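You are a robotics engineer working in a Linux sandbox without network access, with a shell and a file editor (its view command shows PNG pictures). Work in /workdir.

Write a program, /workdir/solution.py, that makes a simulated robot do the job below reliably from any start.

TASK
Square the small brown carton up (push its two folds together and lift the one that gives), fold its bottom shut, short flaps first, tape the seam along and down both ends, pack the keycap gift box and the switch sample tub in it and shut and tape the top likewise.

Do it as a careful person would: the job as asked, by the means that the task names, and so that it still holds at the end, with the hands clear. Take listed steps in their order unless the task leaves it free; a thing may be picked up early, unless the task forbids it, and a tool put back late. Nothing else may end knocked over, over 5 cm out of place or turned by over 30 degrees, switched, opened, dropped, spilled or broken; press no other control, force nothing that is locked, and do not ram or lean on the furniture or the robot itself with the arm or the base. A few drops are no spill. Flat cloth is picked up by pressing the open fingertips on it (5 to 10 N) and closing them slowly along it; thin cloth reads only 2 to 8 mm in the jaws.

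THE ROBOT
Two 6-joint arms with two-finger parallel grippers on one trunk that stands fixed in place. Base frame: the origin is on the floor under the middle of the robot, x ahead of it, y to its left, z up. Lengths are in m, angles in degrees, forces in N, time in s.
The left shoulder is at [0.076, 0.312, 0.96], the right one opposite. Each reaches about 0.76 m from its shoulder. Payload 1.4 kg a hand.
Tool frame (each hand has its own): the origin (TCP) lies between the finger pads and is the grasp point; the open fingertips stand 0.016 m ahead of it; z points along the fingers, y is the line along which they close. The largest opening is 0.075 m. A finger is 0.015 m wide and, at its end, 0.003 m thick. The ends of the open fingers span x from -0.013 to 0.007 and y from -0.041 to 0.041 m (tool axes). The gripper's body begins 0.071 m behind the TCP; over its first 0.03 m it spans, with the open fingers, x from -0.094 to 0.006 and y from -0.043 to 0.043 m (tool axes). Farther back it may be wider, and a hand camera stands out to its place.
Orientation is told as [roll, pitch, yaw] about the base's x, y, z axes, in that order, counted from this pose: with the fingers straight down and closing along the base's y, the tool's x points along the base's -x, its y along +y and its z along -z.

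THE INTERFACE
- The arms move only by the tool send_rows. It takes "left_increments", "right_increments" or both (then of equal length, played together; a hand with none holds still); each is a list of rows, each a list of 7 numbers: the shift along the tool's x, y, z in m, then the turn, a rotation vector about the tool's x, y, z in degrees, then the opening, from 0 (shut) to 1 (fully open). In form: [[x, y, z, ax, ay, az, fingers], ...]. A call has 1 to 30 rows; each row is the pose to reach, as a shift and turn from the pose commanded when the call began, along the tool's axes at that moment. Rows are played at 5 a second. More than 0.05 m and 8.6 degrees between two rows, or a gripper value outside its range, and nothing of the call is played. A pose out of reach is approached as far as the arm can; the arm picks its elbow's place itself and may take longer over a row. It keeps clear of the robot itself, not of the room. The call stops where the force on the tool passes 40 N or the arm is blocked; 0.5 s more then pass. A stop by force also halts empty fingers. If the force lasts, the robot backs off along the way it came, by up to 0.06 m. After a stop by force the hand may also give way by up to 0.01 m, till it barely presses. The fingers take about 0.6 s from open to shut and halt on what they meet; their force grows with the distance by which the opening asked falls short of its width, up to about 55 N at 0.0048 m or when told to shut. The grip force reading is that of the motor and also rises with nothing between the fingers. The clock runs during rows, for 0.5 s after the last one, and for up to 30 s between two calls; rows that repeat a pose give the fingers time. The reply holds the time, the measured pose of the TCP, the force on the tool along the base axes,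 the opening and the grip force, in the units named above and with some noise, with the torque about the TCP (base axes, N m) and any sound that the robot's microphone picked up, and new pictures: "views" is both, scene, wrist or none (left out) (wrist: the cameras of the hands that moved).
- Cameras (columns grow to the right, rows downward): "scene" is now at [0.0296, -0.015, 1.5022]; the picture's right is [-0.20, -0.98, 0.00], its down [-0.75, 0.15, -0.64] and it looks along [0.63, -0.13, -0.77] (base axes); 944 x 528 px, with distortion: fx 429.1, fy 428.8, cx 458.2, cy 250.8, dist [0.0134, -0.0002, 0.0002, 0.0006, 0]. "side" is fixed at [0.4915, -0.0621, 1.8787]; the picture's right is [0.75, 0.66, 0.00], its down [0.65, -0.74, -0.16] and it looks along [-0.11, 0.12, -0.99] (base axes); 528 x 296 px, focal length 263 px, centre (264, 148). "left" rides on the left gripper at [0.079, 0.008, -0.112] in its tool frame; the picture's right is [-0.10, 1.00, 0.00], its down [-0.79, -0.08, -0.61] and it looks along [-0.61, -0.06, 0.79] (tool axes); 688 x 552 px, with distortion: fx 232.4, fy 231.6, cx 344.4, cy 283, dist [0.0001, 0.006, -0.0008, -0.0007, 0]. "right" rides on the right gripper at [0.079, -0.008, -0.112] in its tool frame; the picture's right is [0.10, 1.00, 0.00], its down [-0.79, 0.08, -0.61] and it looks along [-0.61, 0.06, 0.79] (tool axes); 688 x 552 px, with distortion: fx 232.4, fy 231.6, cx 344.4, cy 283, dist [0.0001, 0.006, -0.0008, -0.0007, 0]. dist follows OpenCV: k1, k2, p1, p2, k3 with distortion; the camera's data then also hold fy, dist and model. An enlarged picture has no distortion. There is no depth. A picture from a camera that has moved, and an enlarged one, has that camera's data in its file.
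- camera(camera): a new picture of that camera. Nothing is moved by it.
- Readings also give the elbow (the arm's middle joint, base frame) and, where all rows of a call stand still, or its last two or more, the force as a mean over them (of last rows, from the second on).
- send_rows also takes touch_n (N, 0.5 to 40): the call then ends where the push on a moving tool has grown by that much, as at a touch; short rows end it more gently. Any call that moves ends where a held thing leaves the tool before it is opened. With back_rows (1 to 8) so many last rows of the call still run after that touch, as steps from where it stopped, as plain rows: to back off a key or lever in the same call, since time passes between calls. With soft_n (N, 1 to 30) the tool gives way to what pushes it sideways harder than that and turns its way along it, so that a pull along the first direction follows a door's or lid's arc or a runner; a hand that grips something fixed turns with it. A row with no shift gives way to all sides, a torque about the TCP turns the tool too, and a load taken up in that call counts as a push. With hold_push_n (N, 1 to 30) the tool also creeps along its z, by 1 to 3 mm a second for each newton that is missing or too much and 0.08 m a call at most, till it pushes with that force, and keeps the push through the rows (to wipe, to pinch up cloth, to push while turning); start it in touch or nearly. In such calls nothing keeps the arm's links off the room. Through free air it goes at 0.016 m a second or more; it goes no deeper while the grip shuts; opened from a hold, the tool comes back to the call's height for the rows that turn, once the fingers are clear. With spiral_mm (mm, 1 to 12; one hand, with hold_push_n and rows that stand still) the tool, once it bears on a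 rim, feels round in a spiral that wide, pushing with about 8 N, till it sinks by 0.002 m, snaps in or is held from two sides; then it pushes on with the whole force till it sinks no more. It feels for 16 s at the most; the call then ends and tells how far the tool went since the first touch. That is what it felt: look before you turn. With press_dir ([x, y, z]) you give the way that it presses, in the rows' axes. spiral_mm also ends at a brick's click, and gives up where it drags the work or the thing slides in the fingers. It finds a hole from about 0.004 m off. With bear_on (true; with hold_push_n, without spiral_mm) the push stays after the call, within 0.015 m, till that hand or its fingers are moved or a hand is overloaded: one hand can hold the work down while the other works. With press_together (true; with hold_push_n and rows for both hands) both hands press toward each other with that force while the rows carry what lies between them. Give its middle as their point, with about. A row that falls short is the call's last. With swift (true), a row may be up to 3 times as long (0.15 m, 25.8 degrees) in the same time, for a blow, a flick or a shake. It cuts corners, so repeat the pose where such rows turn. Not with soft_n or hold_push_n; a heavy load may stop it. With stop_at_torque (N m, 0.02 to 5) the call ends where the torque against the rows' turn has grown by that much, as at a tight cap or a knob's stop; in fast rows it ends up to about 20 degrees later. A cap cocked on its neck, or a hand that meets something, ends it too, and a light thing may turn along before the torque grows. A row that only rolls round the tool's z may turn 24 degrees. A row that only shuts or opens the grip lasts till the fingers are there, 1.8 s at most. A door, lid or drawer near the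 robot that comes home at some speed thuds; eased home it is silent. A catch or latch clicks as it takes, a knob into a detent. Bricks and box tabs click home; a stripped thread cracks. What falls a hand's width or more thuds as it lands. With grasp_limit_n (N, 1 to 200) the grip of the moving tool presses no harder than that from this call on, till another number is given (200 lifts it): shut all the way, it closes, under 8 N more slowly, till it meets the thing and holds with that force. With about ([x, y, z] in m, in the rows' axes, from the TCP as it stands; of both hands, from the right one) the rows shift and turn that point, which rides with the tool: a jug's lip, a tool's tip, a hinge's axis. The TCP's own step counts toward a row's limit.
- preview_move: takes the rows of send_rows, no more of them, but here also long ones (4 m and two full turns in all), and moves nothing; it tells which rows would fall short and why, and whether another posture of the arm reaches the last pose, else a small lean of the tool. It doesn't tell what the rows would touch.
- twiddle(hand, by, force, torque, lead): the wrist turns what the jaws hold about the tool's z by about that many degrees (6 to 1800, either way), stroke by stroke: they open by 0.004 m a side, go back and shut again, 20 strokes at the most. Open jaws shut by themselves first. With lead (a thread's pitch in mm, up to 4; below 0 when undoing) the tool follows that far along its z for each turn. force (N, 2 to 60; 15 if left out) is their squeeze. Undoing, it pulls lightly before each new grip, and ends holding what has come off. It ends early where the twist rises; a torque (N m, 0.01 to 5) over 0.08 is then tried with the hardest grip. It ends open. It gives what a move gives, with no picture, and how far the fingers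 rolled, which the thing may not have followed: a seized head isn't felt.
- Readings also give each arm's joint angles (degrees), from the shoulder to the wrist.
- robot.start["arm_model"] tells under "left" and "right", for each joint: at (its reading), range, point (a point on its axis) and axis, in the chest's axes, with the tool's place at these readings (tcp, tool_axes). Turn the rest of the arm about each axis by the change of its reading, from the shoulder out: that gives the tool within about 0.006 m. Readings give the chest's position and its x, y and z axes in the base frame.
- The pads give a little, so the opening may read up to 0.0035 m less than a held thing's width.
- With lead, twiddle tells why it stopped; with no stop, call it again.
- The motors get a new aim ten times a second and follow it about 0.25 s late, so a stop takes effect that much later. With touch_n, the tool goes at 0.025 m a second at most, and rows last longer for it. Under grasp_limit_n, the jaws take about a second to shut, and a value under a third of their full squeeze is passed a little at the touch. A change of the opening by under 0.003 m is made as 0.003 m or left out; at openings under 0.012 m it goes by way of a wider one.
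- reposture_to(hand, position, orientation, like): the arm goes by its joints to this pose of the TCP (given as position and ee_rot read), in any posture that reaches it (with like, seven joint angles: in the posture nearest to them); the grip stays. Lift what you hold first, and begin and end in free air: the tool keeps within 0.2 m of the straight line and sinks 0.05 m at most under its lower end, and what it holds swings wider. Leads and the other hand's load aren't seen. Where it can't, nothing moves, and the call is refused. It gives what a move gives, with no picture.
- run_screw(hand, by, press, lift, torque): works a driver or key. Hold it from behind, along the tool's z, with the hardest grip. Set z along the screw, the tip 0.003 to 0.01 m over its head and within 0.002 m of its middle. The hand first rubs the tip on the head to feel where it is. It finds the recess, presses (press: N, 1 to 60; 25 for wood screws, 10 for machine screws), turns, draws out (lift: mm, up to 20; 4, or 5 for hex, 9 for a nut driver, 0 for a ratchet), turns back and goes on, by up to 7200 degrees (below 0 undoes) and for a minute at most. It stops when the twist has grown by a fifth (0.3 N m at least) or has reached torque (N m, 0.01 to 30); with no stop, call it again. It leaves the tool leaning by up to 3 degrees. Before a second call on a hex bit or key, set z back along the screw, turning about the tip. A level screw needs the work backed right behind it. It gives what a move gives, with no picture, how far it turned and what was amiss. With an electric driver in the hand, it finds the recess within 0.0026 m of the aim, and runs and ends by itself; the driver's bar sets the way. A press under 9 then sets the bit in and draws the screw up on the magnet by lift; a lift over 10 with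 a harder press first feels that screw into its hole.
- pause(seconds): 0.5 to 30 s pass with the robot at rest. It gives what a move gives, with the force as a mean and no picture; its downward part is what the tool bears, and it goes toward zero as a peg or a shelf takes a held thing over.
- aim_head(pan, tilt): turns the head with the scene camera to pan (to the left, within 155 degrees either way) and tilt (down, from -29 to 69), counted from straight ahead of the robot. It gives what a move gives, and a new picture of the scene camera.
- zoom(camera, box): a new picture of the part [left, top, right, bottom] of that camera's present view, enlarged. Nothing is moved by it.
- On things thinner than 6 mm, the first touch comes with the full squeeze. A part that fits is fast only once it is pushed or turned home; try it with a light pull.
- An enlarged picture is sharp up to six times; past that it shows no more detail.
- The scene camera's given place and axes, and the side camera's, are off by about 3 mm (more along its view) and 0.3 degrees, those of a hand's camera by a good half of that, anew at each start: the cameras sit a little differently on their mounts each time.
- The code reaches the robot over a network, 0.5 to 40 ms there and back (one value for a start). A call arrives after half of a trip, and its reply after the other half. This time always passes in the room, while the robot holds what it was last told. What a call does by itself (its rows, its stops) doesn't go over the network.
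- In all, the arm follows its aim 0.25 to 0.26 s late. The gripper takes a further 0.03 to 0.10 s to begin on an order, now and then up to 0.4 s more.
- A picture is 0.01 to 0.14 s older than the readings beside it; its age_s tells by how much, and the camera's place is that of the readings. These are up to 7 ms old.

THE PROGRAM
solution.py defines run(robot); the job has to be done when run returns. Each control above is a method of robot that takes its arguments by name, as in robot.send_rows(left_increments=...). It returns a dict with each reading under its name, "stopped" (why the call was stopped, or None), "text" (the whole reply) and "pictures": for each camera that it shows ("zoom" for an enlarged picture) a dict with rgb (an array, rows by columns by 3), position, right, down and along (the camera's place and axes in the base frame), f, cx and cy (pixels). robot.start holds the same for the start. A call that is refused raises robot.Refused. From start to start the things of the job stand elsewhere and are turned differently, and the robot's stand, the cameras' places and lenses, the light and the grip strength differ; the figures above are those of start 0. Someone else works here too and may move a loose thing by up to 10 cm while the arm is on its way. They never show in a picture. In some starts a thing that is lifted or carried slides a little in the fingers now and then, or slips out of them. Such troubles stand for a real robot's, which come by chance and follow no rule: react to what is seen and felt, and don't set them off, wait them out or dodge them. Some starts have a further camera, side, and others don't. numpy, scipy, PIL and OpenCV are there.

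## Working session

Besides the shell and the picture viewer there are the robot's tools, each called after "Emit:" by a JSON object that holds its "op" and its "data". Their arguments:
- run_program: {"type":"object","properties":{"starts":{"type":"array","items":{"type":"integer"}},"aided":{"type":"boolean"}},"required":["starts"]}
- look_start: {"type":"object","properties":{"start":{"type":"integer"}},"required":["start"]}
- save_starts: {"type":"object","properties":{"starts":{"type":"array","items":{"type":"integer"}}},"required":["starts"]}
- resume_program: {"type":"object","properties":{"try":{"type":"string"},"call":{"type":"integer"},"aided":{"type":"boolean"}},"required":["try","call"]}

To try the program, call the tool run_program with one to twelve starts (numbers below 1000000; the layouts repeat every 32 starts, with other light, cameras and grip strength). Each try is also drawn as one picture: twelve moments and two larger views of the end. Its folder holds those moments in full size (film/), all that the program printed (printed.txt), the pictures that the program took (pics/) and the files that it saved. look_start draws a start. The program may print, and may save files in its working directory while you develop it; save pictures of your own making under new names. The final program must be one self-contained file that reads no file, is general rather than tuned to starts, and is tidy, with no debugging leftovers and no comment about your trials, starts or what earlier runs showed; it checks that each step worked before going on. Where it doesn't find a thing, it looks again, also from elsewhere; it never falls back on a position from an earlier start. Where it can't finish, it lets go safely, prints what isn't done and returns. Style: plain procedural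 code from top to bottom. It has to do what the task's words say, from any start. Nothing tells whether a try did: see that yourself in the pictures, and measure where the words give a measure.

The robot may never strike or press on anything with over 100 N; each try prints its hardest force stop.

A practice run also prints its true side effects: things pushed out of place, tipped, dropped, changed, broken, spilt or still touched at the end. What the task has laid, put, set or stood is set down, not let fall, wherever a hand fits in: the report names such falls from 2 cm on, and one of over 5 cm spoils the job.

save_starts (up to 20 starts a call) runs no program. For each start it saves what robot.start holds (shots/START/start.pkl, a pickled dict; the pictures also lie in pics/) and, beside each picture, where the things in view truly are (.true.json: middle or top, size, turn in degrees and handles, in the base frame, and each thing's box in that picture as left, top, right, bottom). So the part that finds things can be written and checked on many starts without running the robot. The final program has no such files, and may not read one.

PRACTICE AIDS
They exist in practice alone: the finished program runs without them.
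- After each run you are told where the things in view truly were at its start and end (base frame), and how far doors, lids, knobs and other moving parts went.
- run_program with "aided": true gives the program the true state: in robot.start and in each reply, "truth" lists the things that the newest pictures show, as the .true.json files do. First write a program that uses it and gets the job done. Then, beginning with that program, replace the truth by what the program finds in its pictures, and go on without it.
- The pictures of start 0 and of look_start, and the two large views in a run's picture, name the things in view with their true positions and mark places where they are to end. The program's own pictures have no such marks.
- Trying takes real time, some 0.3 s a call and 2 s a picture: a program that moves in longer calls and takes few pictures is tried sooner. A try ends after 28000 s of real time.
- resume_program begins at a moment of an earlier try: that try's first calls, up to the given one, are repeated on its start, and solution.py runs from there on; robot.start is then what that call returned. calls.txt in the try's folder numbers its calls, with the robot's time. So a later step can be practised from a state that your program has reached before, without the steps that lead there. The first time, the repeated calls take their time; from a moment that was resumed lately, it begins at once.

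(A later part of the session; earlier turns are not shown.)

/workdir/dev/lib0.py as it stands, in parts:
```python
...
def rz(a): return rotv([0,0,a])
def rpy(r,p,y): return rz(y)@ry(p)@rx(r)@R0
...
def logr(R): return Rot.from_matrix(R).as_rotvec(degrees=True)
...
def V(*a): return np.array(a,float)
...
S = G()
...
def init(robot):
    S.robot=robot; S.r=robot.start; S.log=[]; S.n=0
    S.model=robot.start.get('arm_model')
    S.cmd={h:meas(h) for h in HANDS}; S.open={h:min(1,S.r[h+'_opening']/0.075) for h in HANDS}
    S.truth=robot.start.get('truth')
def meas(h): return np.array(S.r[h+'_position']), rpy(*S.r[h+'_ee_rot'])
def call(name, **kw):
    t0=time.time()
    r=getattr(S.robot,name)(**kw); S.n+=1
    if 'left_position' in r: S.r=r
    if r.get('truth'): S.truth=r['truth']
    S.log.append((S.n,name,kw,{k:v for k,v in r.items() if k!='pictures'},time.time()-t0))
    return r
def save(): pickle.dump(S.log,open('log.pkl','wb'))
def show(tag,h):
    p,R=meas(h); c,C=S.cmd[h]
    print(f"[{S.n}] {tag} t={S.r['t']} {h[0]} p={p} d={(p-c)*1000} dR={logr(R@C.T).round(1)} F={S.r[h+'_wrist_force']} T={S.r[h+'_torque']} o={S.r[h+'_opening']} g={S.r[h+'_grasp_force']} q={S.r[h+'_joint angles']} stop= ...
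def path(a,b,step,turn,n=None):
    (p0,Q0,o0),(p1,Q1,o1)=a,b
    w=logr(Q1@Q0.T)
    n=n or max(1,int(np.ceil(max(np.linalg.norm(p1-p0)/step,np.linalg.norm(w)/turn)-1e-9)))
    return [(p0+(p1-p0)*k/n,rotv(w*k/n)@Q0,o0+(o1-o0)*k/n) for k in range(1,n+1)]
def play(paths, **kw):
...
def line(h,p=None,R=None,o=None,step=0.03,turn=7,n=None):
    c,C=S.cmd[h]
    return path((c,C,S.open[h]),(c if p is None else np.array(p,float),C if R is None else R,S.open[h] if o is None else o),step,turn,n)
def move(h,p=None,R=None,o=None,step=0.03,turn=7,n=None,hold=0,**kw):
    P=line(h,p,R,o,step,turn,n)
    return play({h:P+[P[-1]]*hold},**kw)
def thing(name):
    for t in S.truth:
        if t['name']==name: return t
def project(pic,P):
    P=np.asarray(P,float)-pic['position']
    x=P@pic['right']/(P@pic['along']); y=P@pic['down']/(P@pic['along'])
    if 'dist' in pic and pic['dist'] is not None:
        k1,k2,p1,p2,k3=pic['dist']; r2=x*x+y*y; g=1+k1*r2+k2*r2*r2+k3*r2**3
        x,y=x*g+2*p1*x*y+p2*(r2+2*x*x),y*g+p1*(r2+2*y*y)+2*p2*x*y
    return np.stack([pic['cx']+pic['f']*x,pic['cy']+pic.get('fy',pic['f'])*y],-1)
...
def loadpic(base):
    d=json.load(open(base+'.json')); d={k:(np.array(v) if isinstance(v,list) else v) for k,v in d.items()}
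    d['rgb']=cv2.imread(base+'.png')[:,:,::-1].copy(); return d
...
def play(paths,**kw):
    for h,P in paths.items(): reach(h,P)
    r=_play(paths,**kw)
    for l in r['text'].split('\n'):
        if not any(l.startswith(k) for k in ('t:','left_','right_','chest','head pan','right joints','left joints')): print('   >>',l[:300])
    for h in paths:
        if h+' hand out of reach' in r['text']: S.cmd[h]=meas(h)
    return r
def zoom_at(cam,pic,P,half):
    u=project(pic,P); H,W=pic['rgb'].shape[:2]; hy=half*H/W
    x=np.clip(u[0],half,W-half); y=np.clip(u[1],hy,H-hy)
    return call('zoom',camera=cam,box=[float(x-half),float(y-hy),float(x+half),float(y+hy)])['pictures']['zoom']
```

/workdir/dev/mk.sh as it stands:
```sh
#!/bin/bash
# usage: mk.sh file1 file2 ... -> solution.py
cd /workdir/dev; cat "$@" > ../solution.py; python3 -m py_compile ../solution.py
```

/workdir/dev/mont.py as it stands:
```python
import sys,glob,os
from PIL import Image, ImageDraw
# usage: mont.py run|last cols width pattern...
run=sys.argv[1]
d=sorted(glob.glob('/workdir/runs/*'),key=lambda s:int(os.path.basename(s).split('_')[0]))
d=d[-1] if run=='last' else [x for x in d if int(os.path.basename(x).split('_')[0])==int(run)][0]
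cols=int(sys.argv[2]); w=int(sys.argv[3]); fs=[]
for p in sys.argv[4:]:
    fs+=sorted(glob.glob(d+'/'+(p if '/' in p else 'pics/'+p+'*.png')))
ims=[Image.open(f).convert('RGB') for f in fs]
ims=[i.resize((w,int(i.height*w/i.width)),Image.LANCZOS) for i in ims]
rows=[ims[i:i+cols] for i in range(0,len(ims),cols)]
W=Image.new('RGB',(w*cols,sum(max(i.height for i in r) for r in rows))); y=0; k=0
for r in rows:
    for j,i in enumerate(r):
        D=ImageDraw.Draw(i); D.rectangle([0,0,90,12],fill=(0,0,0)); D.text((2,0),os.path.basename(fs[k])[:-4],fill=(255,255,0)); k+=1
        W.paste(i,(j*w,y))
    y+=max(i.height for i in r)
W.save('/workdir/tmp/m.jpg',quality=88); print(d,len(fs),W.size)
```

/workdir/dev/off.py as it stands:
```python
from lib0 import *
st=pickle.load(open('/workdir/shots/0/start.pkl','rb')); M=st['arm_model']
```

View /workdir/tmp/m.jpg

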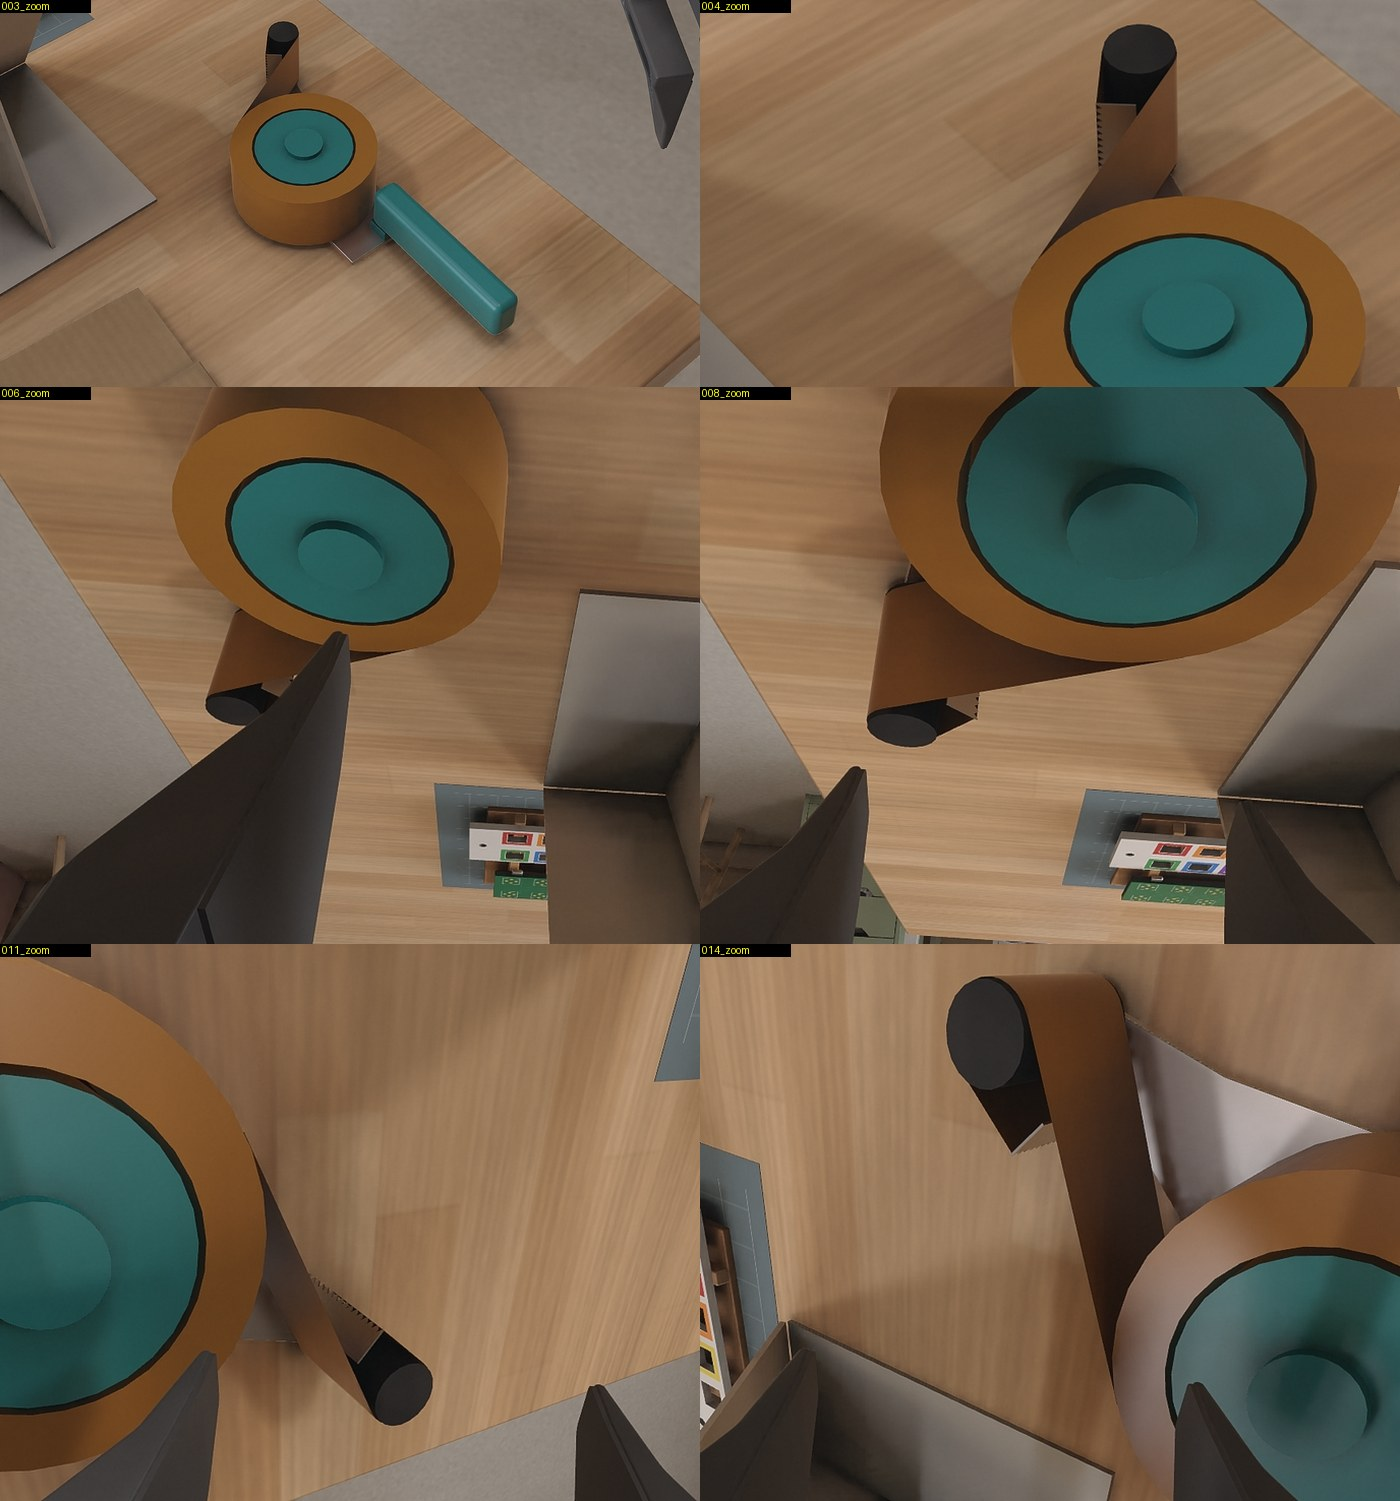

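```bash
cd /workdir/dev; cat >> off.py <<'E'
import glob,os
def rundir(n):
    d=sorted(glob.glob('/workdir/runs/*'),key=lambda s:int(os.path.basename(s).split('_')[0]))
    return d[-1] if n=='last' else [x for x in d if int(os.path.basename(x).split('_')[0])==int(n)][0]
def pic(n,name): return loadpic(rundir(n)+'/pics/'+name)
def rect(p,o,a,b,ra,rb,res=0.0005,grid=0.02):
    A=np.arange(ra[0],ra[1],res); B=np.arange(rb[1],rb[0],-res)
    P=np.array(o)+A[None,:,None]*np.array(a)+B[:,None,None]*np.array(b)
    u=project(p,P).astype(np.float32)
    im=cv2.remap(p['rgb'],u[...,0],u[...,1],cv2.INTER_LINEAR)
    if grid:
        ov=im.copy()
        for x in np.arange(np.ceil(ra[0]/grid)*grid,ra[1],grid):
            c=int((x-ra[0])/res); cv2.line(ov,(c,0),(c,len(B)),(255,255,255),1); cv2.putText(im,f'{x*1000:.0f}',(c+2,10),0,0.35,(255,255,0)); cv2.putText(ov,f'{x*1000:.0f}',(c+2,10),0,0.35,(255,255,0))
        for y in np.arange(np.ceil(rb[0]/grid)*grid,rb[1],grid):
            c=int((rb[1]-y)/res); cv2.line(ov,(0,c),(len(A),c),(255,255,255),1); cv2.putText(im,f'{y*1000:.0f}',(0,c-2),0,0.35,(255,255,0)); cv2.putText(ov,f'{y*1000:.0f}',(0,c-2),0,0.35,(255,255,0))
        im=cv2.addWeighted(im,0.75,ov,0.25,0)
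    return im
def out(im): cv2.imwrite('/workdir/tmp/m.jpg',im[:,:,::-1],[1,90])
E
python3 - <<'E'
from off import *
u=rz(-2)@V(1,0,0); v=rz(-2)@V(0,1,0)
a=rect(pic(5,'003_zoom'),[0.473,-0.458,0.794],u,v,(-0.17,0.17),(-0.08,0.08),0.0003)
b=rect(pic(5,'011_zoom'),[0.473,-0.458,0.794],u,v,(-0.17,0.17),(-0.08,0.08),0.0003)
c=rect(pic(5,'014_zoom'),[0.473,-0.458,0.794],u,v,(-0.17,0.17),(-0.08,0.08),0.0003)
out(np.vstack([a,np.hstack([b[:,567:],c[:,567:]])[:,:a.shape[1]]]))
E
```

```text
(no output)
```

View /workdir/tmp/m.jpg

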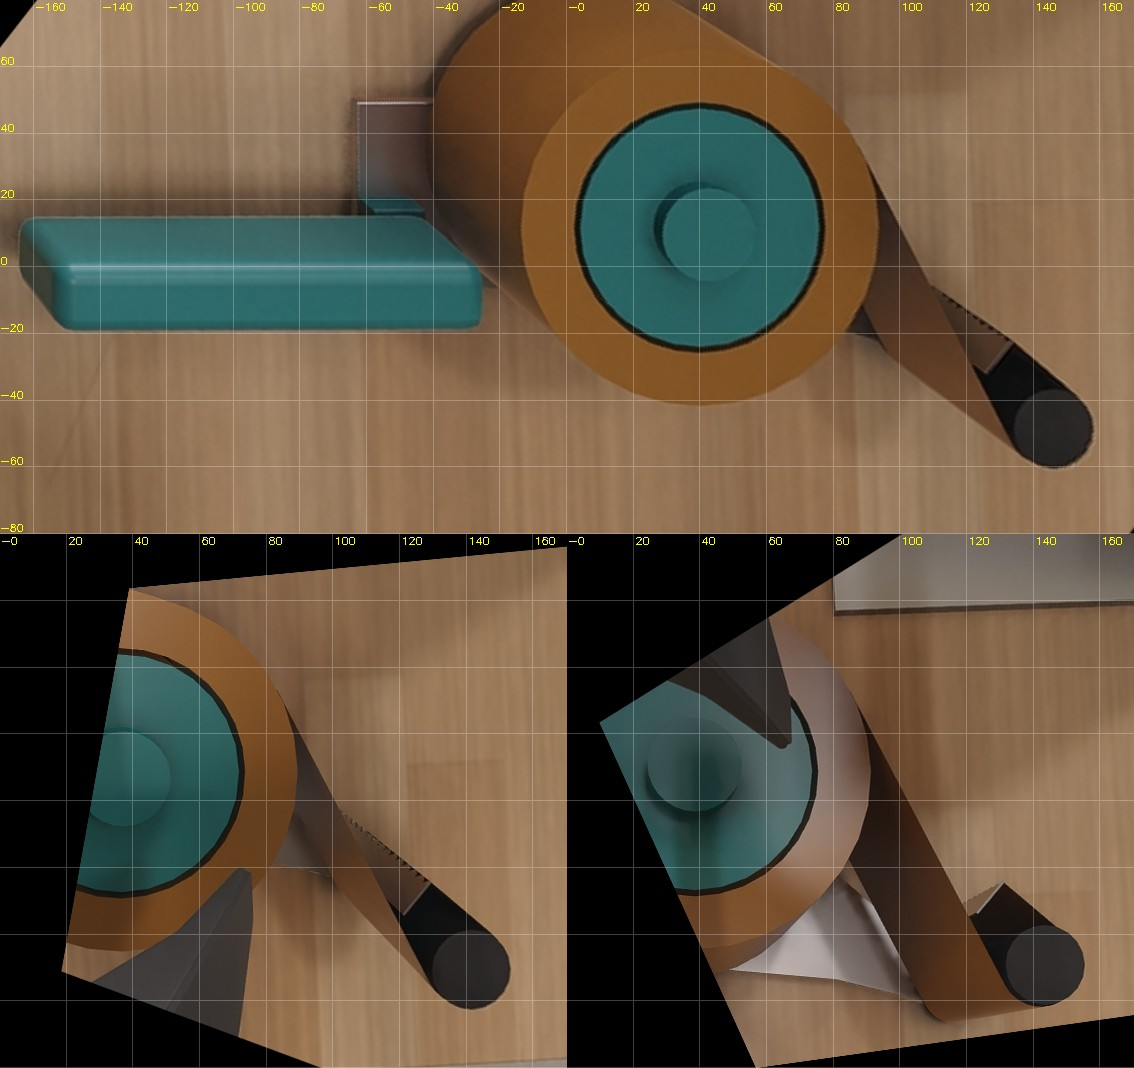

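```bash
cd /workdir/dev; cat >> lib0.py <<'E'
TABLE=0.74; UP=V(0,0,1)
def tcp(tip,R): return np.array(tip)-0.016*R[:,2]
def tipof(h): p,R=meas(h); return p+0.016*R[:,2]
def status(tag=''):
    c=thing('small brown carton'); s=f"[{S.n}] {tag} t={S.r['t']} carton {c['centre']} yaw {c['yaw']} tilt {c['tilt']} " if c else tag
    for t in S.truth:
        if 'moves' in t: s+=' '+''.join(w[0].upper() if i==0 else w[0] for i,w in enumerate(t['name'].split()[3:])).replace('Bbf','Kbf').replace('Btf','Ktf').replace('Bw','Kw')+f"={t['now']:.0f}"
    print(s)
def look(tag='',cam='scene'):
    r=call('camera',camera=cam); status(tag); return r['pictures'][cam]
def both(PL,PR,**kw): return play({'left':PL,'right':PR},**kw)
def chain(h,poses,step=0.03,turn=7):
    c,C=S.cmd[h]; a=(c,C,S.open[h]); P=[]
    for b in poses:
        b=(np.array(b[0],float),b[1],a[2] if len(b)<3 or b[2] is None else b[2]); P+=path(a,b,step,turn); a=b
    return P
E
cat > e2.py <<'E'
def run(robot):
    init(robot)
    try:
        t=thing('small brown carton'); c=np.array(t['centre']); c[2]=TABLE; Y=rz(t['yaw']+90); ex=Y@V(0,-1,0); ez=Y@V(1,0,0)
        RL=Y@rpy(-15,-10,0); RR=Y@rpy(35,-5,0)
        l=c-0.118*ex; r=c+0.272*ex
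        both(chain('left',[(tcp(l+0.15*UP,RL),RL,0),(tcp(l+0.01*UP,RL),RL,0)]),chain('right',[(tcp(r+0.15*UP,RR),RR,0),(tcp(r+0.01*UP,RR),RR,0)]))
        call('aim_head',pan=-10,tilt=60)
        for dz in [0.005,0.002,-0.001,-0.004,0.0]:
            both(line('left',tcp(l+dz*UP,RL)),line('right',tcp(r+dz*UP,RR)))
            show(f'dz {dz}','left'); show('','right')
        look('down')
        both(line('left',tcp(l+0.005*ex,RL)),line('right',tcp(r-0.02*ex+0.001*UP,RR),step=0.004)); show('in','right'); look('in')
        hinge=c+0.11*ex+0.003*UP; a0=0
        def arc(a):
            R=Y@rpy(35+min(a,90)/90*20,-5,0)
            rad=0.14-0.02*min(a,45)/45
            return (tcp(hinge+rad*(np.cos(np.radians(a))*ex+np.sin(np.radians(a))*UP),R),R,0)
        for a1 in [15,45,90]:
            play({'right':[arc(a) for a in np.arange(a0+2.5,a1+0.1,2.5)]}); a0=a1; show(f'arc {a1}','right'); show('','left'); look(f'arc {a1}')
        p,R=S.cmd['right']
        move('right',p+0.06*ex,step=0.005); look('released')
        call('pause',seconds=3); look('later')
    finally:
        save()
E
./mk.sh lib0.py e2.py
```

```text
(no output)
```

Emit:
{"op": "run_program", "data": {"starts": [3], "aided": true}}

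```text
start 3: the program ran to its end; ended at 27 s after 20 calls; force stops 0; side effects: parcel carton is still touched; picture: runs/006_start3/film.png
truly, at the start (base frame, m): small brown carton middle [0.407, -0.033, 0.742], turned -95.0 degrees; keycap gift box middle [0.382, 0.204, 0.758], turned -169.0 degrees; small brown carton inside top [0.363, -0.029, 0.818], turned -95.0 degrees; switch sample tub middle [0.513, 0.301, 0.761], turned 41.0 degrees; folded green t-shirt middle [0.386, 0.564, 0.77], turned -89.0 degrees; folded green t-shirt middle [0.383, 0.555, 0.75], turned -91.0 degrees; teal tape gun middle [0.473, -0.458, 0.769], turned -2.0 degrees; small brown carton right bottom flap middle [0.306, -0.21, 0.744], turned to -0.0 degrees (shut 90.0, open 0.0); small brown carton right wall middle [0.391, -0.218, 0.744], turned to 2.0 degrees (shut 90.0, open 0.0); small brown carton back bottom flap middle [0.306, -0.175, 0.751], turned to 0.0 degrees (shut 90.0, open 0.0); small brown carton back wall middle [0.394, -0.183, 0.751], turned to 178.0 degrees (shut 90.0, open 0.0); small brown carton back top flap middle [0.483, -0.19, 0.751], turned to 0.0 degrees (shut 90.0, open 0.0)
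truly, at the end (base frame, m): small brown carton middle [0.408, -0.024, 0.742], turned -95.0 degrees; keycap gift box middle [0.382, 0.204, 0.758], turned -169.0 degrees; small brown carton inside top [0.363, -0.02, 0.818], turned -95.0 degrees; switch sample tub middle [0.513, 0.301, 0.761], turned 41.0 degrees; small brown carton left wall middle [0.411, 0.011, 0.748], turned to 2.0 degrees (shut 90.0, open 0.0); small brown carton left bottom flap middle [0.326, 0.019, 0.748], turned to 0.0 degrees (shut 90.0, open 0.0); small brown carton left top flap middle [0.495, 0.004, 0.748], turned to 0.0 degrees (shut 90.0, open 0.0); small brown carton right wall middle [0.392, -0.208, 0.744], turned to 2.0 degrees (shut 90.0, open 0.0); small brown carton back wall middle [0.395, -0.173, 0.751], turned to 178.0 degrees (shut 90.0, open 0.0); small brown carton front bottom flap middle [0.319, -0.016, 0.742], turned to -0.0 degrees (shut 90.0, open 0.0); small brown carton front top flap middle [0.496, -0.031, 0.742], turned to -0.0 degrees (shut 90.0, open 0.0); small brown carton right bottom flap middle [0.307, -0.2, 0.744], turned to -0.0 degrees (shut 90.0, open 0.0); small brown carton back bottom flap middle [0.306, -0.165, 0.751], turned to 0.0 degrees (shut 90.0, open 0.0); small brown carton right top flap middle [0.476, -0.215, 0.744], turned to -0.0 degrees (shut 90.0, open 0.0); small brown carton back top flap middle [0.483, -0.181, 0.751], turned to 0.0 degrees (shut 90.0, open 0.0); teal tape gun middle [0.473, -0.458, 0.769], turned -2.0 degrees
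truly, parts that move: small brown carton right bottom flap turns from 90 (shut) to 0 (open) degrees: -0 at the start, -0 to -0 on the way, -0 at the end; small brown carton right wall turns from 90 (shut) to 0 (open) degrees: 2 at the start, 2 to 2 on the way, 2 at the end; small brown carton back bottom flap turns from 90 (shut) to 0 (open) degrees: 0 at the start, 0 to 0 on the way, 0 at the end; small brown carton back wall turns from 90 (shut) to 0 (open) degrees: 178 at the start, 178 to 178 on the way, 178 at the end; small brown carton back top flap turns from 90 (shut) to 0 (open) degrees: 0 at the start, 0 to 0 on the way, 0 at the end; small brown carton left wall turns from 90 (shut) to 0 (open) degrees: 2 at the start, 2 to 2 on the way, 2 at the end; small brown carton left bottom flap turns from 90 (shut) to 0 (open) degrees: 0 at the start, 0 to 0 on the way, 0 at the end; small brown carton left top flap turns from 90 (shut) to 0 (open) degrees: 0 at the start, 0 to 0 on the way, 0 at the end
[7]  t=9.7 r p=[ 0.3818 -0.3131  0.7538] d=[ 0.4442 -0.0923  0.7434] dR=[0.1 0.2 0. ] F=[2.1, -1.0, 0.4] T=[-0.01, 0.04, -0.03] o=0.0 g=40.6 q=[-17.8, 42.8, 0.0, 108.8, 32.7, 54.8, -15.7] stop=None
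[8] down t=9.7 carton [0.407, -0.033, 0.742] yaw -95.0 tilt 0  Lw=2 Rw=2 Lbf=0 Ltf=0 Rbf=-0 Kw=178 Fbf=0 Ftf=0 Kbf=0 Ktf=0
[9] in t=11.4 r p=[ 0.3841 -0.2968  0.7542] d=[ 1.001  -3.7162  0.1434] dR=[-0.9 -0.1  0.2] F=[2.7, -3.0, 0.9] T=[-0.05, 0.0, -0.02] o=0.0 g=41.3 q=[-14.9, 41.4, 0.0, 110.9, 29.5, 55.6, -12.3] stop=None
[10] in t=11.4 carton [0.407, -0.031, 0.742] yaw -95.0 tilt 0  Rw=2 Lw=2 Kw=178 Rbf=-0 Lbf=0 Ltf=0 Kbf=0 Ktf=0 Fbf=0 Ftf=0
[11] arc 15 t=13.2 r p=[ 0.385  -0.2808  0.7894] d=[ 0.7665 -0.1279 -0.6121] dR=[-0.3 -0.1  0.3] F=[2.8, -1.8, -2.1] T=[-0.03, -0.02, 0.04] o=0.0 g=40.4 q=[-13.8, 36.9, 0.0, 110.3, 34.8, 51.8, -11.5] stop=None
[11]  t=13.2 l p=[0.4142 0.0868 0.7569] d=[-0.336   2.8708  1.68  ] dR=[ 0.6  0.2 -0.1] F=[-1.1, 2.6, 5.7] T=[-0.02, 0.02, 0.01] o=0.0 g=46.0 q=[24.9, 42.7, 0.0, 100.3, 23.1, 79.7, 19.7] stop=None
[12] arc 15 t=13.2 carton [0.408, -0.024, 0.742] yaw -95.0 tilt 0  Lw=2 Rw=2 Lbf=0 Kw=178 Ltf=0 Rbf=-0 Fbf=0 Kbf=0 Ktf=0 Ftf=0
[13] arc 45 t=16.1 r p=[ 0.3877 -0.2381  0.8384] d=[-0.3491  0.1961 -0.7235] dR=[-0.1  0.  -0. ] F=[-2.0, 1.1, 0.2] T=[-0.08, 0.01, 0.02] o=0.0 g=40.3 q=[-9.4, 30.7, 0.0, 110.5, 38.2, 44.9, -6.2] stop=None
[13]  t=16.1 l p=[0.4142 0.0868 0.7569] d=[-0.336   2.8708  1.68  ] dR=[ 0.6  0.2 -0.1] F=[-1.6, 3.1, 4.9] T=[0.01, 0.02, -0.03] o=0.0 g=46.0 q=[24.9, 42.7, 0.0, 100.3, 23.1, 79.7, 19.7] stop=None
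[14] arc 45 t=16.1 carton [0.408, -0.024, 0.742] yaw -95.0 tilt 0  Lw=2 Rw=2 Kw=178 Lbf=0 Ltf=0 Rbf=-0 Kbf=0 Ktf=0 Fbf=-0 Ftf=-0
[15] arc 90 t=20.2 r p=[ 0.3956 -0.1559  0.8725] d=[ 0.1262 -0.3317  0.3577] dR=[-0.4 -0.2  0.3] F=[1.0, -0.2, 0.6] T=[0.0, 0.05, 0.0] o=0.0 g=40.8 q=[1.0, 27.1, 0.0, 113.2, 26.7, 36.3, 9.7] stop=None
[15]  t=20.2 l p=[0.4142 0.0868 0.7569] d=[-0.336   2.8708  1.68  ] dR=[ 0.7  0.2 -0.1] F=[-0.3, 2.7, 5.4] T=[-0.02, -0.01, 0.02] o=0.0 g=46.3 q=[24.9, 42.7, 0.0, 100.2, 23.1, 79.7, 19.7] stop=None
[16] arc 90 t=20.2 carton [0.408, -0.024, 0.742] yaw -95.0 tilt 0  Lw=2 Lbf=0 Ltf=0 Kw=178 Rw=2 Fbf=-0 Ftf=-0 Kbf=0 Ktf=0 Rbf=-0
[18] released t=23.2 carton [0.408, -0.024, 0.742] yaw -95.0 tilt 0  Lw=2 Lbf=0 Ltf=0 Rw=2 Kw=178 Fbf=-0 Ftf=-0 Rbf=-0 Kbf=0 Ktf=0
[20] later t=26.7 carton [0.408, -0.024, 0.742] yaw -95.0 tilt 0  Lw=2 Lbf=0 Ltf=0 Rw=2 Kw=178 Fbf=-0 Ftf=-0 Rbf=-0 Kbf=0 Ktf=0
```

```bash
cd /workdir; cut -c1-200 $(ls -d runs/* | tail -1)/printed.txt | head -22; python3 dev/mont.py last 3 560 '0[01][0-9]_scene'
```

```text
[3] dz 0.005 t=6.8 l p=[0.4147 0.0889 0.761 ] d=[-0.2718 -0.0102  0.78  ] dR=[ 0.4  0.1 -0. ] F=[-1.8, 1.5, -0.2] T=[0.03, 0.04, -0.01] o=0.0 g=45.9 q=[24.5, 41.9, 0.0, 100.6, 23.3, 79.5, 19.5] stop=N
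[3]  t=6.8 r p=[ 0.3819 -0.3136  0.7576] d=[ 0.5442 -0.5923 -0.4566] dR=[-0.1  0.1  0.2] F=[-3.3, 1.5, 1.7] T=[-0.06, 0.01, 0.02] o=0.0 g=40.8 q=[-17.8, 42.1, 0.0, 108.7, 33.5, 55.0, -15.9] stop=None
[4] dz 0.002 t=7.5 l p=[0.4153 0.0889 0.7579] d=[ 0.3282 -0.0102  0.68  ] dR=[ 0.3 -0.   0.1] F=[0.2, -0.9, 0.6] T=[0.06, 0.04, 0.01] o=0.0 g=46.0 q=[24.5, 42.3, 0.0, 100.6, 22.8, 79.5, 19.5] stop=Non
[4]  t=7.5 r p=[ 0.3819 -0.3138  0.7557] d=[ 0.5442 -0.7923  0.6434] dR=[-0.1  0.1  0.2] F=[-0.6, 0.2, 0.6] T=[0.04, 0.01, 0.02] o=0.0 g=40.4 q=[-17.9, 42.5, 0.0, 108.7, 33.1, 55.0, -15.9] stop=None
[5] dz -0.001 t=8.2 l p=[0.4153 0.0887 0.7568] d=[ 0.3282 -0.2102  2.58  ] dR=[0.3 0.1 0.1] F=[0.2, 0.5, 4.2] T=[0.05, 0.02, 0.01] o=0.0 g=45.7 q=[24.5, 42.5, 0.0, 100.6, 22.6, 79.4, 19.5] stop=None
[5]  t=8.2 r p=[ 0.3819 -0.3134  0.7534] d=[ 0.5442 -0.3923  1.3434] dR=[-0.1  0.   0.2] F=[-0.7, -2.0, 4.2] T=[-0.05, 0.01, 0.03] o=0.0 g=40.6 q=[-17.8, 42.7, 0.0, 108.8, 32.6, 55.0, -15.8] stop=None
[6] dz -0.004 t=8.9 l p=[0.4143 0.0879 0.7559] d=[-0.6718 -1.0102  4.68  ] dR=[ 0.   0.3 -0.1] F=[-0.6, 1.6, 9.0] T=[0.09, 0.06, -0.01] o=0.0 g=46.0 q=[24.5, 42.7, 0.0, 100.7, 22.5, 79.0, 19.5] stop=N
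[6]  t=8.9 r p=[ 0.382  -0.3133  0.7529] d=[ 0.6442 -0.2923  3.8434] dR=[0.1 0.1 0. ] F=[-2.0, -2.1, 8.7] T=[-0.08, -0.03, 0.06] o=0.0 g=40.8 q=[-17.9, 42.9, 0.0, 108.8, 32.6, 54.8, -15.7] stop=None
[7] dz 0.0 t=9.7 l p=[0.4143 0.0877 0.7568] d=[-0.6718 -1.2102  1.58  ] dR=[-0.1  0.2 -0.1] F=[1.8, -0.6, 4.0] T=[0.05, 0.05, 0.0] o=0.0 g=45.8 q=[24.5, 42.5, 0.0, 100.7, 22.5, 79.0, 19.5] stop=None
[7]  t=9.7 r p=[ 0.3818 -0.3131  0.7538] d=[ 0.4442 -0.0923  0.7434] dR=[0.1 0.2 0. ] F=[2.1, -1.0, 0.4] T=[-0.01, 0.04, -0.03] o=0.0 g=40.6 q=[-17.8, 42.8, 0.0, 108.8, 32.7, 54.8, -15.7] stop=None
[8] down t=9.7 carton [0.407, -0.033, 0.742] yaw -95.0 tilt 0  Lw=2 Rw=2 Lbf=0 Ltf=0 Rbf=-0 Kw=178 Fbf=0 Ftf=0 Kbf=0 Ktf=0
[9] in t=11.4 r p=[ 0.3841 -0.2968  0.7542] d=[ 1.001  -3.7162  0.1434] dR=[-0.9 -0.1  0.2] F=[2.7, -3.0, 0.9] T=[-0.05, 0.0, -0.02] o=0.0 g=41.3 q=[-14.9, 41.4, 0.0, 110.9, 29.5, 55.6, -12.3] stop=No
[10] in t=11.4 carton [0.407, -0.031, 0.742] yaw -95.0 tilt 0  Rw=2 Lw=2 Kw=178 Rbf=-0 Lbf=0 Ltf=0 Kbf=0 Ktf=0 Fbf=0 Ftf=0
[11] arc 15 t=13.2 r p=[ 0.385  -0.2808  0.7894] d=[ 0.7665 -0.1279 -0.6121] dR=[-0.3 -0.1  0.3] F=[2.8, -1.8, -2.1] T=[-0.03, -0.02, 0.04] o=0.0 g=40.4 q=[-13.8, 36.9, 0.0, 110.3, 34.8, 51.8, -11.5] 
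[11]  t=13.2 l p=[0.4142 0.0868 0.7569] d=[-0.336   2.8708  1.68  ] dR=[ 0.6  0.2 -0.1] F=[-1.1, 2.6, 5.7] T=[-0.02, 0.02, 0.01] o=0.0 g=46.0 q=[24.9, 42.7, 0.0, 100.3, 23.1, 79.7, 19.7] stop=None
[12] arc 15 t=13.2 carton [0.408, -0.024, 0.742] yaw -95.0 tilt 0  Lw=2 Rw=2 Lbf=0 Kw=178 Ltf=0 Rbf=-0 Fbf=0 Kbf=0 Ktf=0 Ftf=0
[13] arc 45 t=16.1 r p=[ 0.3877 -0.2381  0.8384] d=[-0.3491  0.1961 -0.7235] dR=[-0.1  0.  -0. ] F=[-2.0, 1.1, 0.2] T=[-0.08, 0.01, 0.02] o=0.0 g=40.3 q=[-9.4, 30.7, 0.0, 110.5, 38.2, 44.9, -6.2] stop
[13]  t=16.1 l p=[0.4142 0.0868 0.7569] d=[-0.336   2.8708  1.68  ] dR=[ 0.6  0.2 -0.1] F=[-1.6, 3.1, 4.9] T=[0.01, 0.02, -0.03] o=0.0 g=46.0 q=[24.9, 42.7, 0.0, 100.3, 23.1, 79.7, 19.7] stop=None
[14] arc 45 t=16.1 carton [0.408, -0.024, 0.742] yaw -95.0 tilt 0  Lw=2 Rw=2 Kw=178 Lbf=0 Ltf=0 Rbf=-0 Kbf=0 Ktf=0 Fbf=-0 Ftf=-0
[15] arc 90 t=20.2 r p=[ 0.3956 -0.1559  0.8725] d=[ 0.1262 -0.3317  0.3577] dR=[-0.4 -0.2  0.3] F=[1.0, -0.2, 0.6] T=[0.0, 0.05, 0.0] o=0.0 g=40.8 q=[1.0, 27.1, 0.0, 113.2, 26.7, 36.3, 9.7] stop=None
[15]  t=20.2 l p=[0.4142 0.0868 0.7569] d=[-0.336   2.8708  1.68  ] dR=[ 0.7  0.2 -0.1] F=[-0.3, 2.7, 5.4] T=[-0.02, -0.01, 0.02] o=0.0 g=46.3 q=[24.9, 42.7, 0.0, 100.2, 23.1, 79.7, 19.7] stop=None
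[16] arc 90 t=20.2 carton [0.408, -0.024, 0.742] yaw -95.0 tilt 0  Lw=2 Lbf=0 Ltf=0 Kw=178 Rw=2 Fbf=-0 Ftf=-0 Kbf=0 Ktf=0 Rbf=-0
/workdir/runs/006_start3 8 (1680, 939)
```

View /workdir/tmp/m.jpg

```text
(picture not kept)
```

```bash
cd /workdir/dev; python3 - <<'E'
s=open('lib0.py').read()
s=s.replace('''    print(f"[{S.n}] {tag} t={S.r['t']} {h[0]} p={p} d={(p-c)*1000} dR={logr(R@C.T).round(1)} F={S.r[h+'_wrist_force']} T={S.r[h+'_torque']} o={S.r[h+'_opening']} g={S.r[h+'_grasp_force']} q={S.r[h+'_joint angles']} stop={S.r['stopped']}")''',
'''    f=lambda v,n=0:','.join(f'{x:.{n}f}' for x in v)
    print(f"[{S.n}] {tag} {h[0]} p={f(p*1000)} d={f((p-c)*1000,1)} dR={f(logr(R@C.T))} F={f(S.r[h+'_wrist_force'])} o={S.r[h+'_opening']*1000:.1f}"+(f" STOP {S.r['stopped']}" if S.r['stopped'] else ''))''')
s=s.replace('''s=f"[{S.n}] {tag} t={S.r['t']} carton {c['centre']} yaw {c['yaw']} tilt {c['tilt']} " if c else tag''','''s=f"[{S.n}] {tag} C={','.join(str(round(x*1000)) for x in c['centre'])} y{c['yaw']:.0f} t{c['tilt']}" if c else tag''')
s=s.replace("    for t in S.truth:\n        if 'moves' in t: s+=","    for t in sorted(S.truth,key=lambda t:t['name'].split()[::-1]):\n        if 'moves' in t and (abs(t['now'])>0.5): s+=")
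open('lib0.py','w').write(s)
E
cat > e2.py <<'E'
def run(robot):
    init(robot)
    try:
        t=thing('small brown carton'); c=np.array(t['centre']); c[2]=TABLE; Y=rz(t['yaw']+90); ex=Y@V(0,-1,0); ez=Y@V(1,0,0)
        RL=Y@rpy(-15,-10,0); RR=Y@rpy(35,0,0)
        l=c-0.118*ex; r=c+0.272*ex
        both(chain('left',[(tcp(l+0.15*UP,RL),RL,0),(tcp(l+0.01*UP,RL),RL,0)]),chain('right',[(tcp(r+0.15*UP,RR),RR,0),(tcp(r+0.01*UP,RR),RR,0)]))
        call('aim_head',pan=-10,tilt=60)
        both(line('left',tcp(l+0.001*UP,RL)),line('right',tcp(r+0.002*UP,RR)))
        move('left',tcp(l+0.005*ex+0.001*UP,RL))
        for d in [0.012,0.020,0.026,0.032,0.038]:
            res=move('right',tcp(r-d*ex+0.002*UP,RR),step=0.004,views='wrist'); show(f'in {d}','right'); show('','left'); status()
            if d in (0.012,0.026,0.038): zoom_at('right',res['pictures']['right'],tipof('right'),70)
        zoom_at('left',look(cam='left'),tipof('left'),70)
        hinge=c+0.11*ex+0.003*UP; a0=0
        def arc(a):
            R=Y@rpy(35+min(a,90)/90*20,0,0)
            rad=0.124
            return (tcp(hinge+rad*(np.cos(np.radians(a))*ex+np.sin(np.radians(a))*UP),R),R,0)
        for a1 in [5,15,45,90]:
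            play({'right':[arc(a) for a in np.arange(a0+2.5,a1+0.1,2.5)]}); a0=a1; show(f'arc {a1}','right'); show('','left'); look(f'arc {a1}')
        p,R=S.cmd['right']
        move('right',p+0.06*ex,step=0.005); look('released')
        call('pause',seconds=3); look('later')
    finally:
        save()
E
./mk.sh lib0.py e2.py
```

```text
(no output)
```

Emit:
{"op": "run_program", "data": {"starts": [3], "aided": true}}

```text
start 3: the program ran to its end; ended at 28 s after 26 calls; force stops 0; side effects: parcel carton right is still touched; parcel carton left is still touched; picture: runs/007_start3/film.png
truly, at the start (base frame, m): small brown carton middle [0.407, -0.033, 0.742], turned -95.0 degrees; keycap gift box middle [0.382, 0.204, 0.758], turned -169.0 degrees; small brown carton inside top [0.363, -0.029, 0.818], turned -95.0 degrees; switch sample tub middle [0.513, 0.301, 0.761], turned 41.0 degrees; folded green t-shirt middle [0.386, 0.564, 0.77], turned -89.0 degrees; folded green t-shirt middle [0.383, 0.555, 0.75], turned -91.0 degrees; teal tape gun middle [0.473, -0.458, 0.769], turned -2.0 degrees; small brown carton right bottom flap middle [0.306, -0.21, 0.744], turned to -0.0 degrees (shut 90.0, open 0.0); small brown carton right wall middle [0.391, -0.218, 0.744], turned to 2.0 degrees (shut 90.0, open 0.0); small brown carton back bottom flap middle [0.306, -0.175, 0.751], turned to 0.0 degrees (shut 90.0, open 0.0); small brown carton back wall middle [0.394, -0.183, 0.751], turned to 178.0 degrees (shut 90.0, open 0.0); small brown carton back top flap middle [0.483, -0.19, 0.751], turned to 0.0 degrees (shut 90.0, open 0.0)
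truly, at the end (base frame, m): small brown carton middle [0.41, 0.031, 0.78], turned -94.0 degrees; keycap gift box middle [0.382, 0.204, 0.758], turned -169.0 degrees; small brown carton inside top [0.367, 0.061, 0.852], turned -94.0 degrees; switch sample tub middle [0.513, 0.301, 0.761], turned 41.0 degrees; small brown carton left wall middle [0.413, 0.066, 0.774], turned to 2.1 degrees (shut 90.0, open 0.0); small brown carton right wall middle [0.397, -0.141, 0.847], turned to 2.1 degrees (shut 90.0, open 0.0); small brown carton left bottom flap middle [0.328, 0.073, 0.774], turned to 0.0 degrees (shut 90.0, open 0.0); small brown carton left top flap middle [0.497, 0.06, 0.774], turned to 0.0 degrees (shut 90.0, open 0.0); small brown carton back wall middle [0.399, -0.105, 0.841], turned to 177.9 degrees (shut 90.0, open 0.0); small brown carton right bottom flap middle [0.312, -0.134, 0.847], turned to -0.0 degrees (shut 90.0, open 0.0); small brown carton front bottom flap middle [0.321, 0.038, 0.78], turned to -0.0 degrees (shut 90.0, open 0.0); small brown carton front top flap middle [0.498, 0.024, 0.78], turned to -0.0 degrees (shut 90.0, open 0.0); small brown carton back bottom flap middle [0.311, -0.099, 0.841], turned to 0.0 degrees (shut 90.0, open 0.0); small brown carton back top flap middle [0.488, -0.112, 0.841], turned to 0.0 degrees (shut 90.0, open 0.0); teal tape gun middle [0.473, -0.458, 0.769], turned -2.0 degrees; macro pad leaflet middle [0.671, -0.15, 0.873], turned 90.0 degrees
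truly, parts that move: small brown carton right bottom flap turns from 90 (shut) to 0 (open) degrees: -0 at the start, -0 to -0 on the way, -0 at the end; small brown carton right wall turns from 90 (shut) to 0 (open) degrees: 2 at the start, 2 to 2.1 on the way, 2.1 at the end; small brown carton back bottom flap turns from 90 (shut) to 0 (open) degrees: 0 at the start, 0 to 0 on the way, 0 at the end; small brown carton back wall turns from 90 (shut) to 0 (open) degrees: 178 at the start, 177.9 to 178 on the way, 177.9 at the end; small brown carton back top flap turns from 90 (shut) to 0 (open) degrees: 0 at the start, 0 to 0 on the way, 0 at the end; small brown carton left wall turns from 90 (shut) to 0 (open) degrees: 2 at the start, 2 to 2.1 on the way, 2.1 at the end; small brown carton left bottom flap turns from 90 (shut) to 0 (open) degrees: 0 at the start, 0 to 0 on the way, 0 at the end; small brown carton left top flap turns from 90 (shut) to 0 (open) degrees: 0 at the start, 0 to 0 on the way, 0 at the end
[5] in 0.012 r p=383,-303,754 d=-0.6,-2.0,-1.1 dR=-0,0,0 F=2,-4,-0 o=0.0
[5]  l p=414,86,757 d=-0.4,2.4,0.7 dR=1,0,-0 F=-2,3,4 o=0.0
[5]  C=407,-33,742 y-95 t0 Kw=178 Lw=2 Rw=2
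[7] in 0.02 r p=384,-294,754 d=-0.1,-1.3,-1.0 dR=-0,-0,0 F=-0,-1,1 o=0.0
[7]  l p=414,86,757 d=-0.4,2.4,0.7 dR=1,0,-0 F=-2,3,4 o=0.0
[7]  C=408,-28,742 y-95 t0 Kw=178 Lw=2 Rw=2
[8] in 0.026 r p=384,-290,754 d=-0.8,-2.7,-1.1 dR=-0,-0,0 F=2,-3,0 o=0.0
[8]  l p=414,86,757 d=-0.4,2.4,0.7 dR=1,0,-0 F=-2,2,3 o=0.0
[8]  C=408,-24,742 y-95 t0 Kw=178 Lw=2 Rw=2
[10] in 0.032 r p=384,-288,754 d=-1.1,-7.1,-1.2 dR=-2,-0,0 F=1,-10,7 o=0.0
[10]  l p=414,86,757 d=-0.3,2.5,0.7 dR=1,0,-0 F=-1,4,5 o=0.0
[10]  C=408,-24,742 y-95 t0 Kw=178 Lw=2 Rw=2
[11] in 0.038 r p=384,-287,754 d=-1.3,-11.8,-1.5 dR=-3,-0,1 F=0,-12,9 o=0.0
[11]  l p=414,86,757 d=-0.3,2.6,0.6 dR=1,0,-0 F=-1,3,4 o=0.0
[11]  C=408,-24,742 y-95 t0 Kw=178 Lw=2 Rw=2
[13]  C=408,-24,742 y-95 t0 Kw=178 Lw=2 Rw=2
[15] arc 5 r p=386,-288,758 d=0.7,-13.1,-8.3 dR=-4,-0,1 F=-2,-4,-0 o=0.0
[15]  l p=414,86,757 d=-0.4,2.6,0.7 dR=1,0,-0 F=-1,2,4 o=0.0
[16] arc 5 C=409,-24,743 y-95 t1 Kw=178 Lw=2 Rw=2
[17] arc 15 r p=387,-287,778 d=0.6,-15.1,-9.2 dR=-5,-1,1 F=1,-7,-1 o=0.0
[17]  l p=414,87,757 d=-0.4,2.8,0.7 dR=1,0,-0 F=-1,4,5 o=0.0
[18] arc 15 C=409,-23,749 y-95 t4 Kw=178 Lw=2 Rw=2
[19] arc 45 r p=392,-271,822 d=3.0,-29.5,-19.5 dR=-10,-2,2 F=-2,-13,3 o=0.0
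[19]  l p=415,94,757 d=0.8,10.1,0.5 dR=3,-0,0 F=1,6,8 o=0.0
[20] arc 45 C=410,-13,762 y-94 t11 Kw=178 Lw=2 Rw=2
[21] arc 90 r p=398,-202,842 d=1.6,-46.6,-34.4 dR=-17,-2,0 F=0,-31,6 o=0.0
[21]  l p=418,147,756 d=3.7,63.5,-0.6 dR=18,-2,0 F=4,22,19 o=0.0
[22] arc 90 C=414,49,768 y-93 t14 Kw=178 Lw=2 Rw=2
[24] released C=410,35,780 y-94 t20 Kw=178 Lw=2 Rw=2
[26] later C=410,31,780 y-94 t20 Kw=178 Lw=2 Rw=2
```

```bash
cd /workdir; python3 dev/mont.py last 4 400 '*zoom' '02[2-9]_scene'
```

```text
/workdir/runs/007_start3 7 (1600, 541)
```

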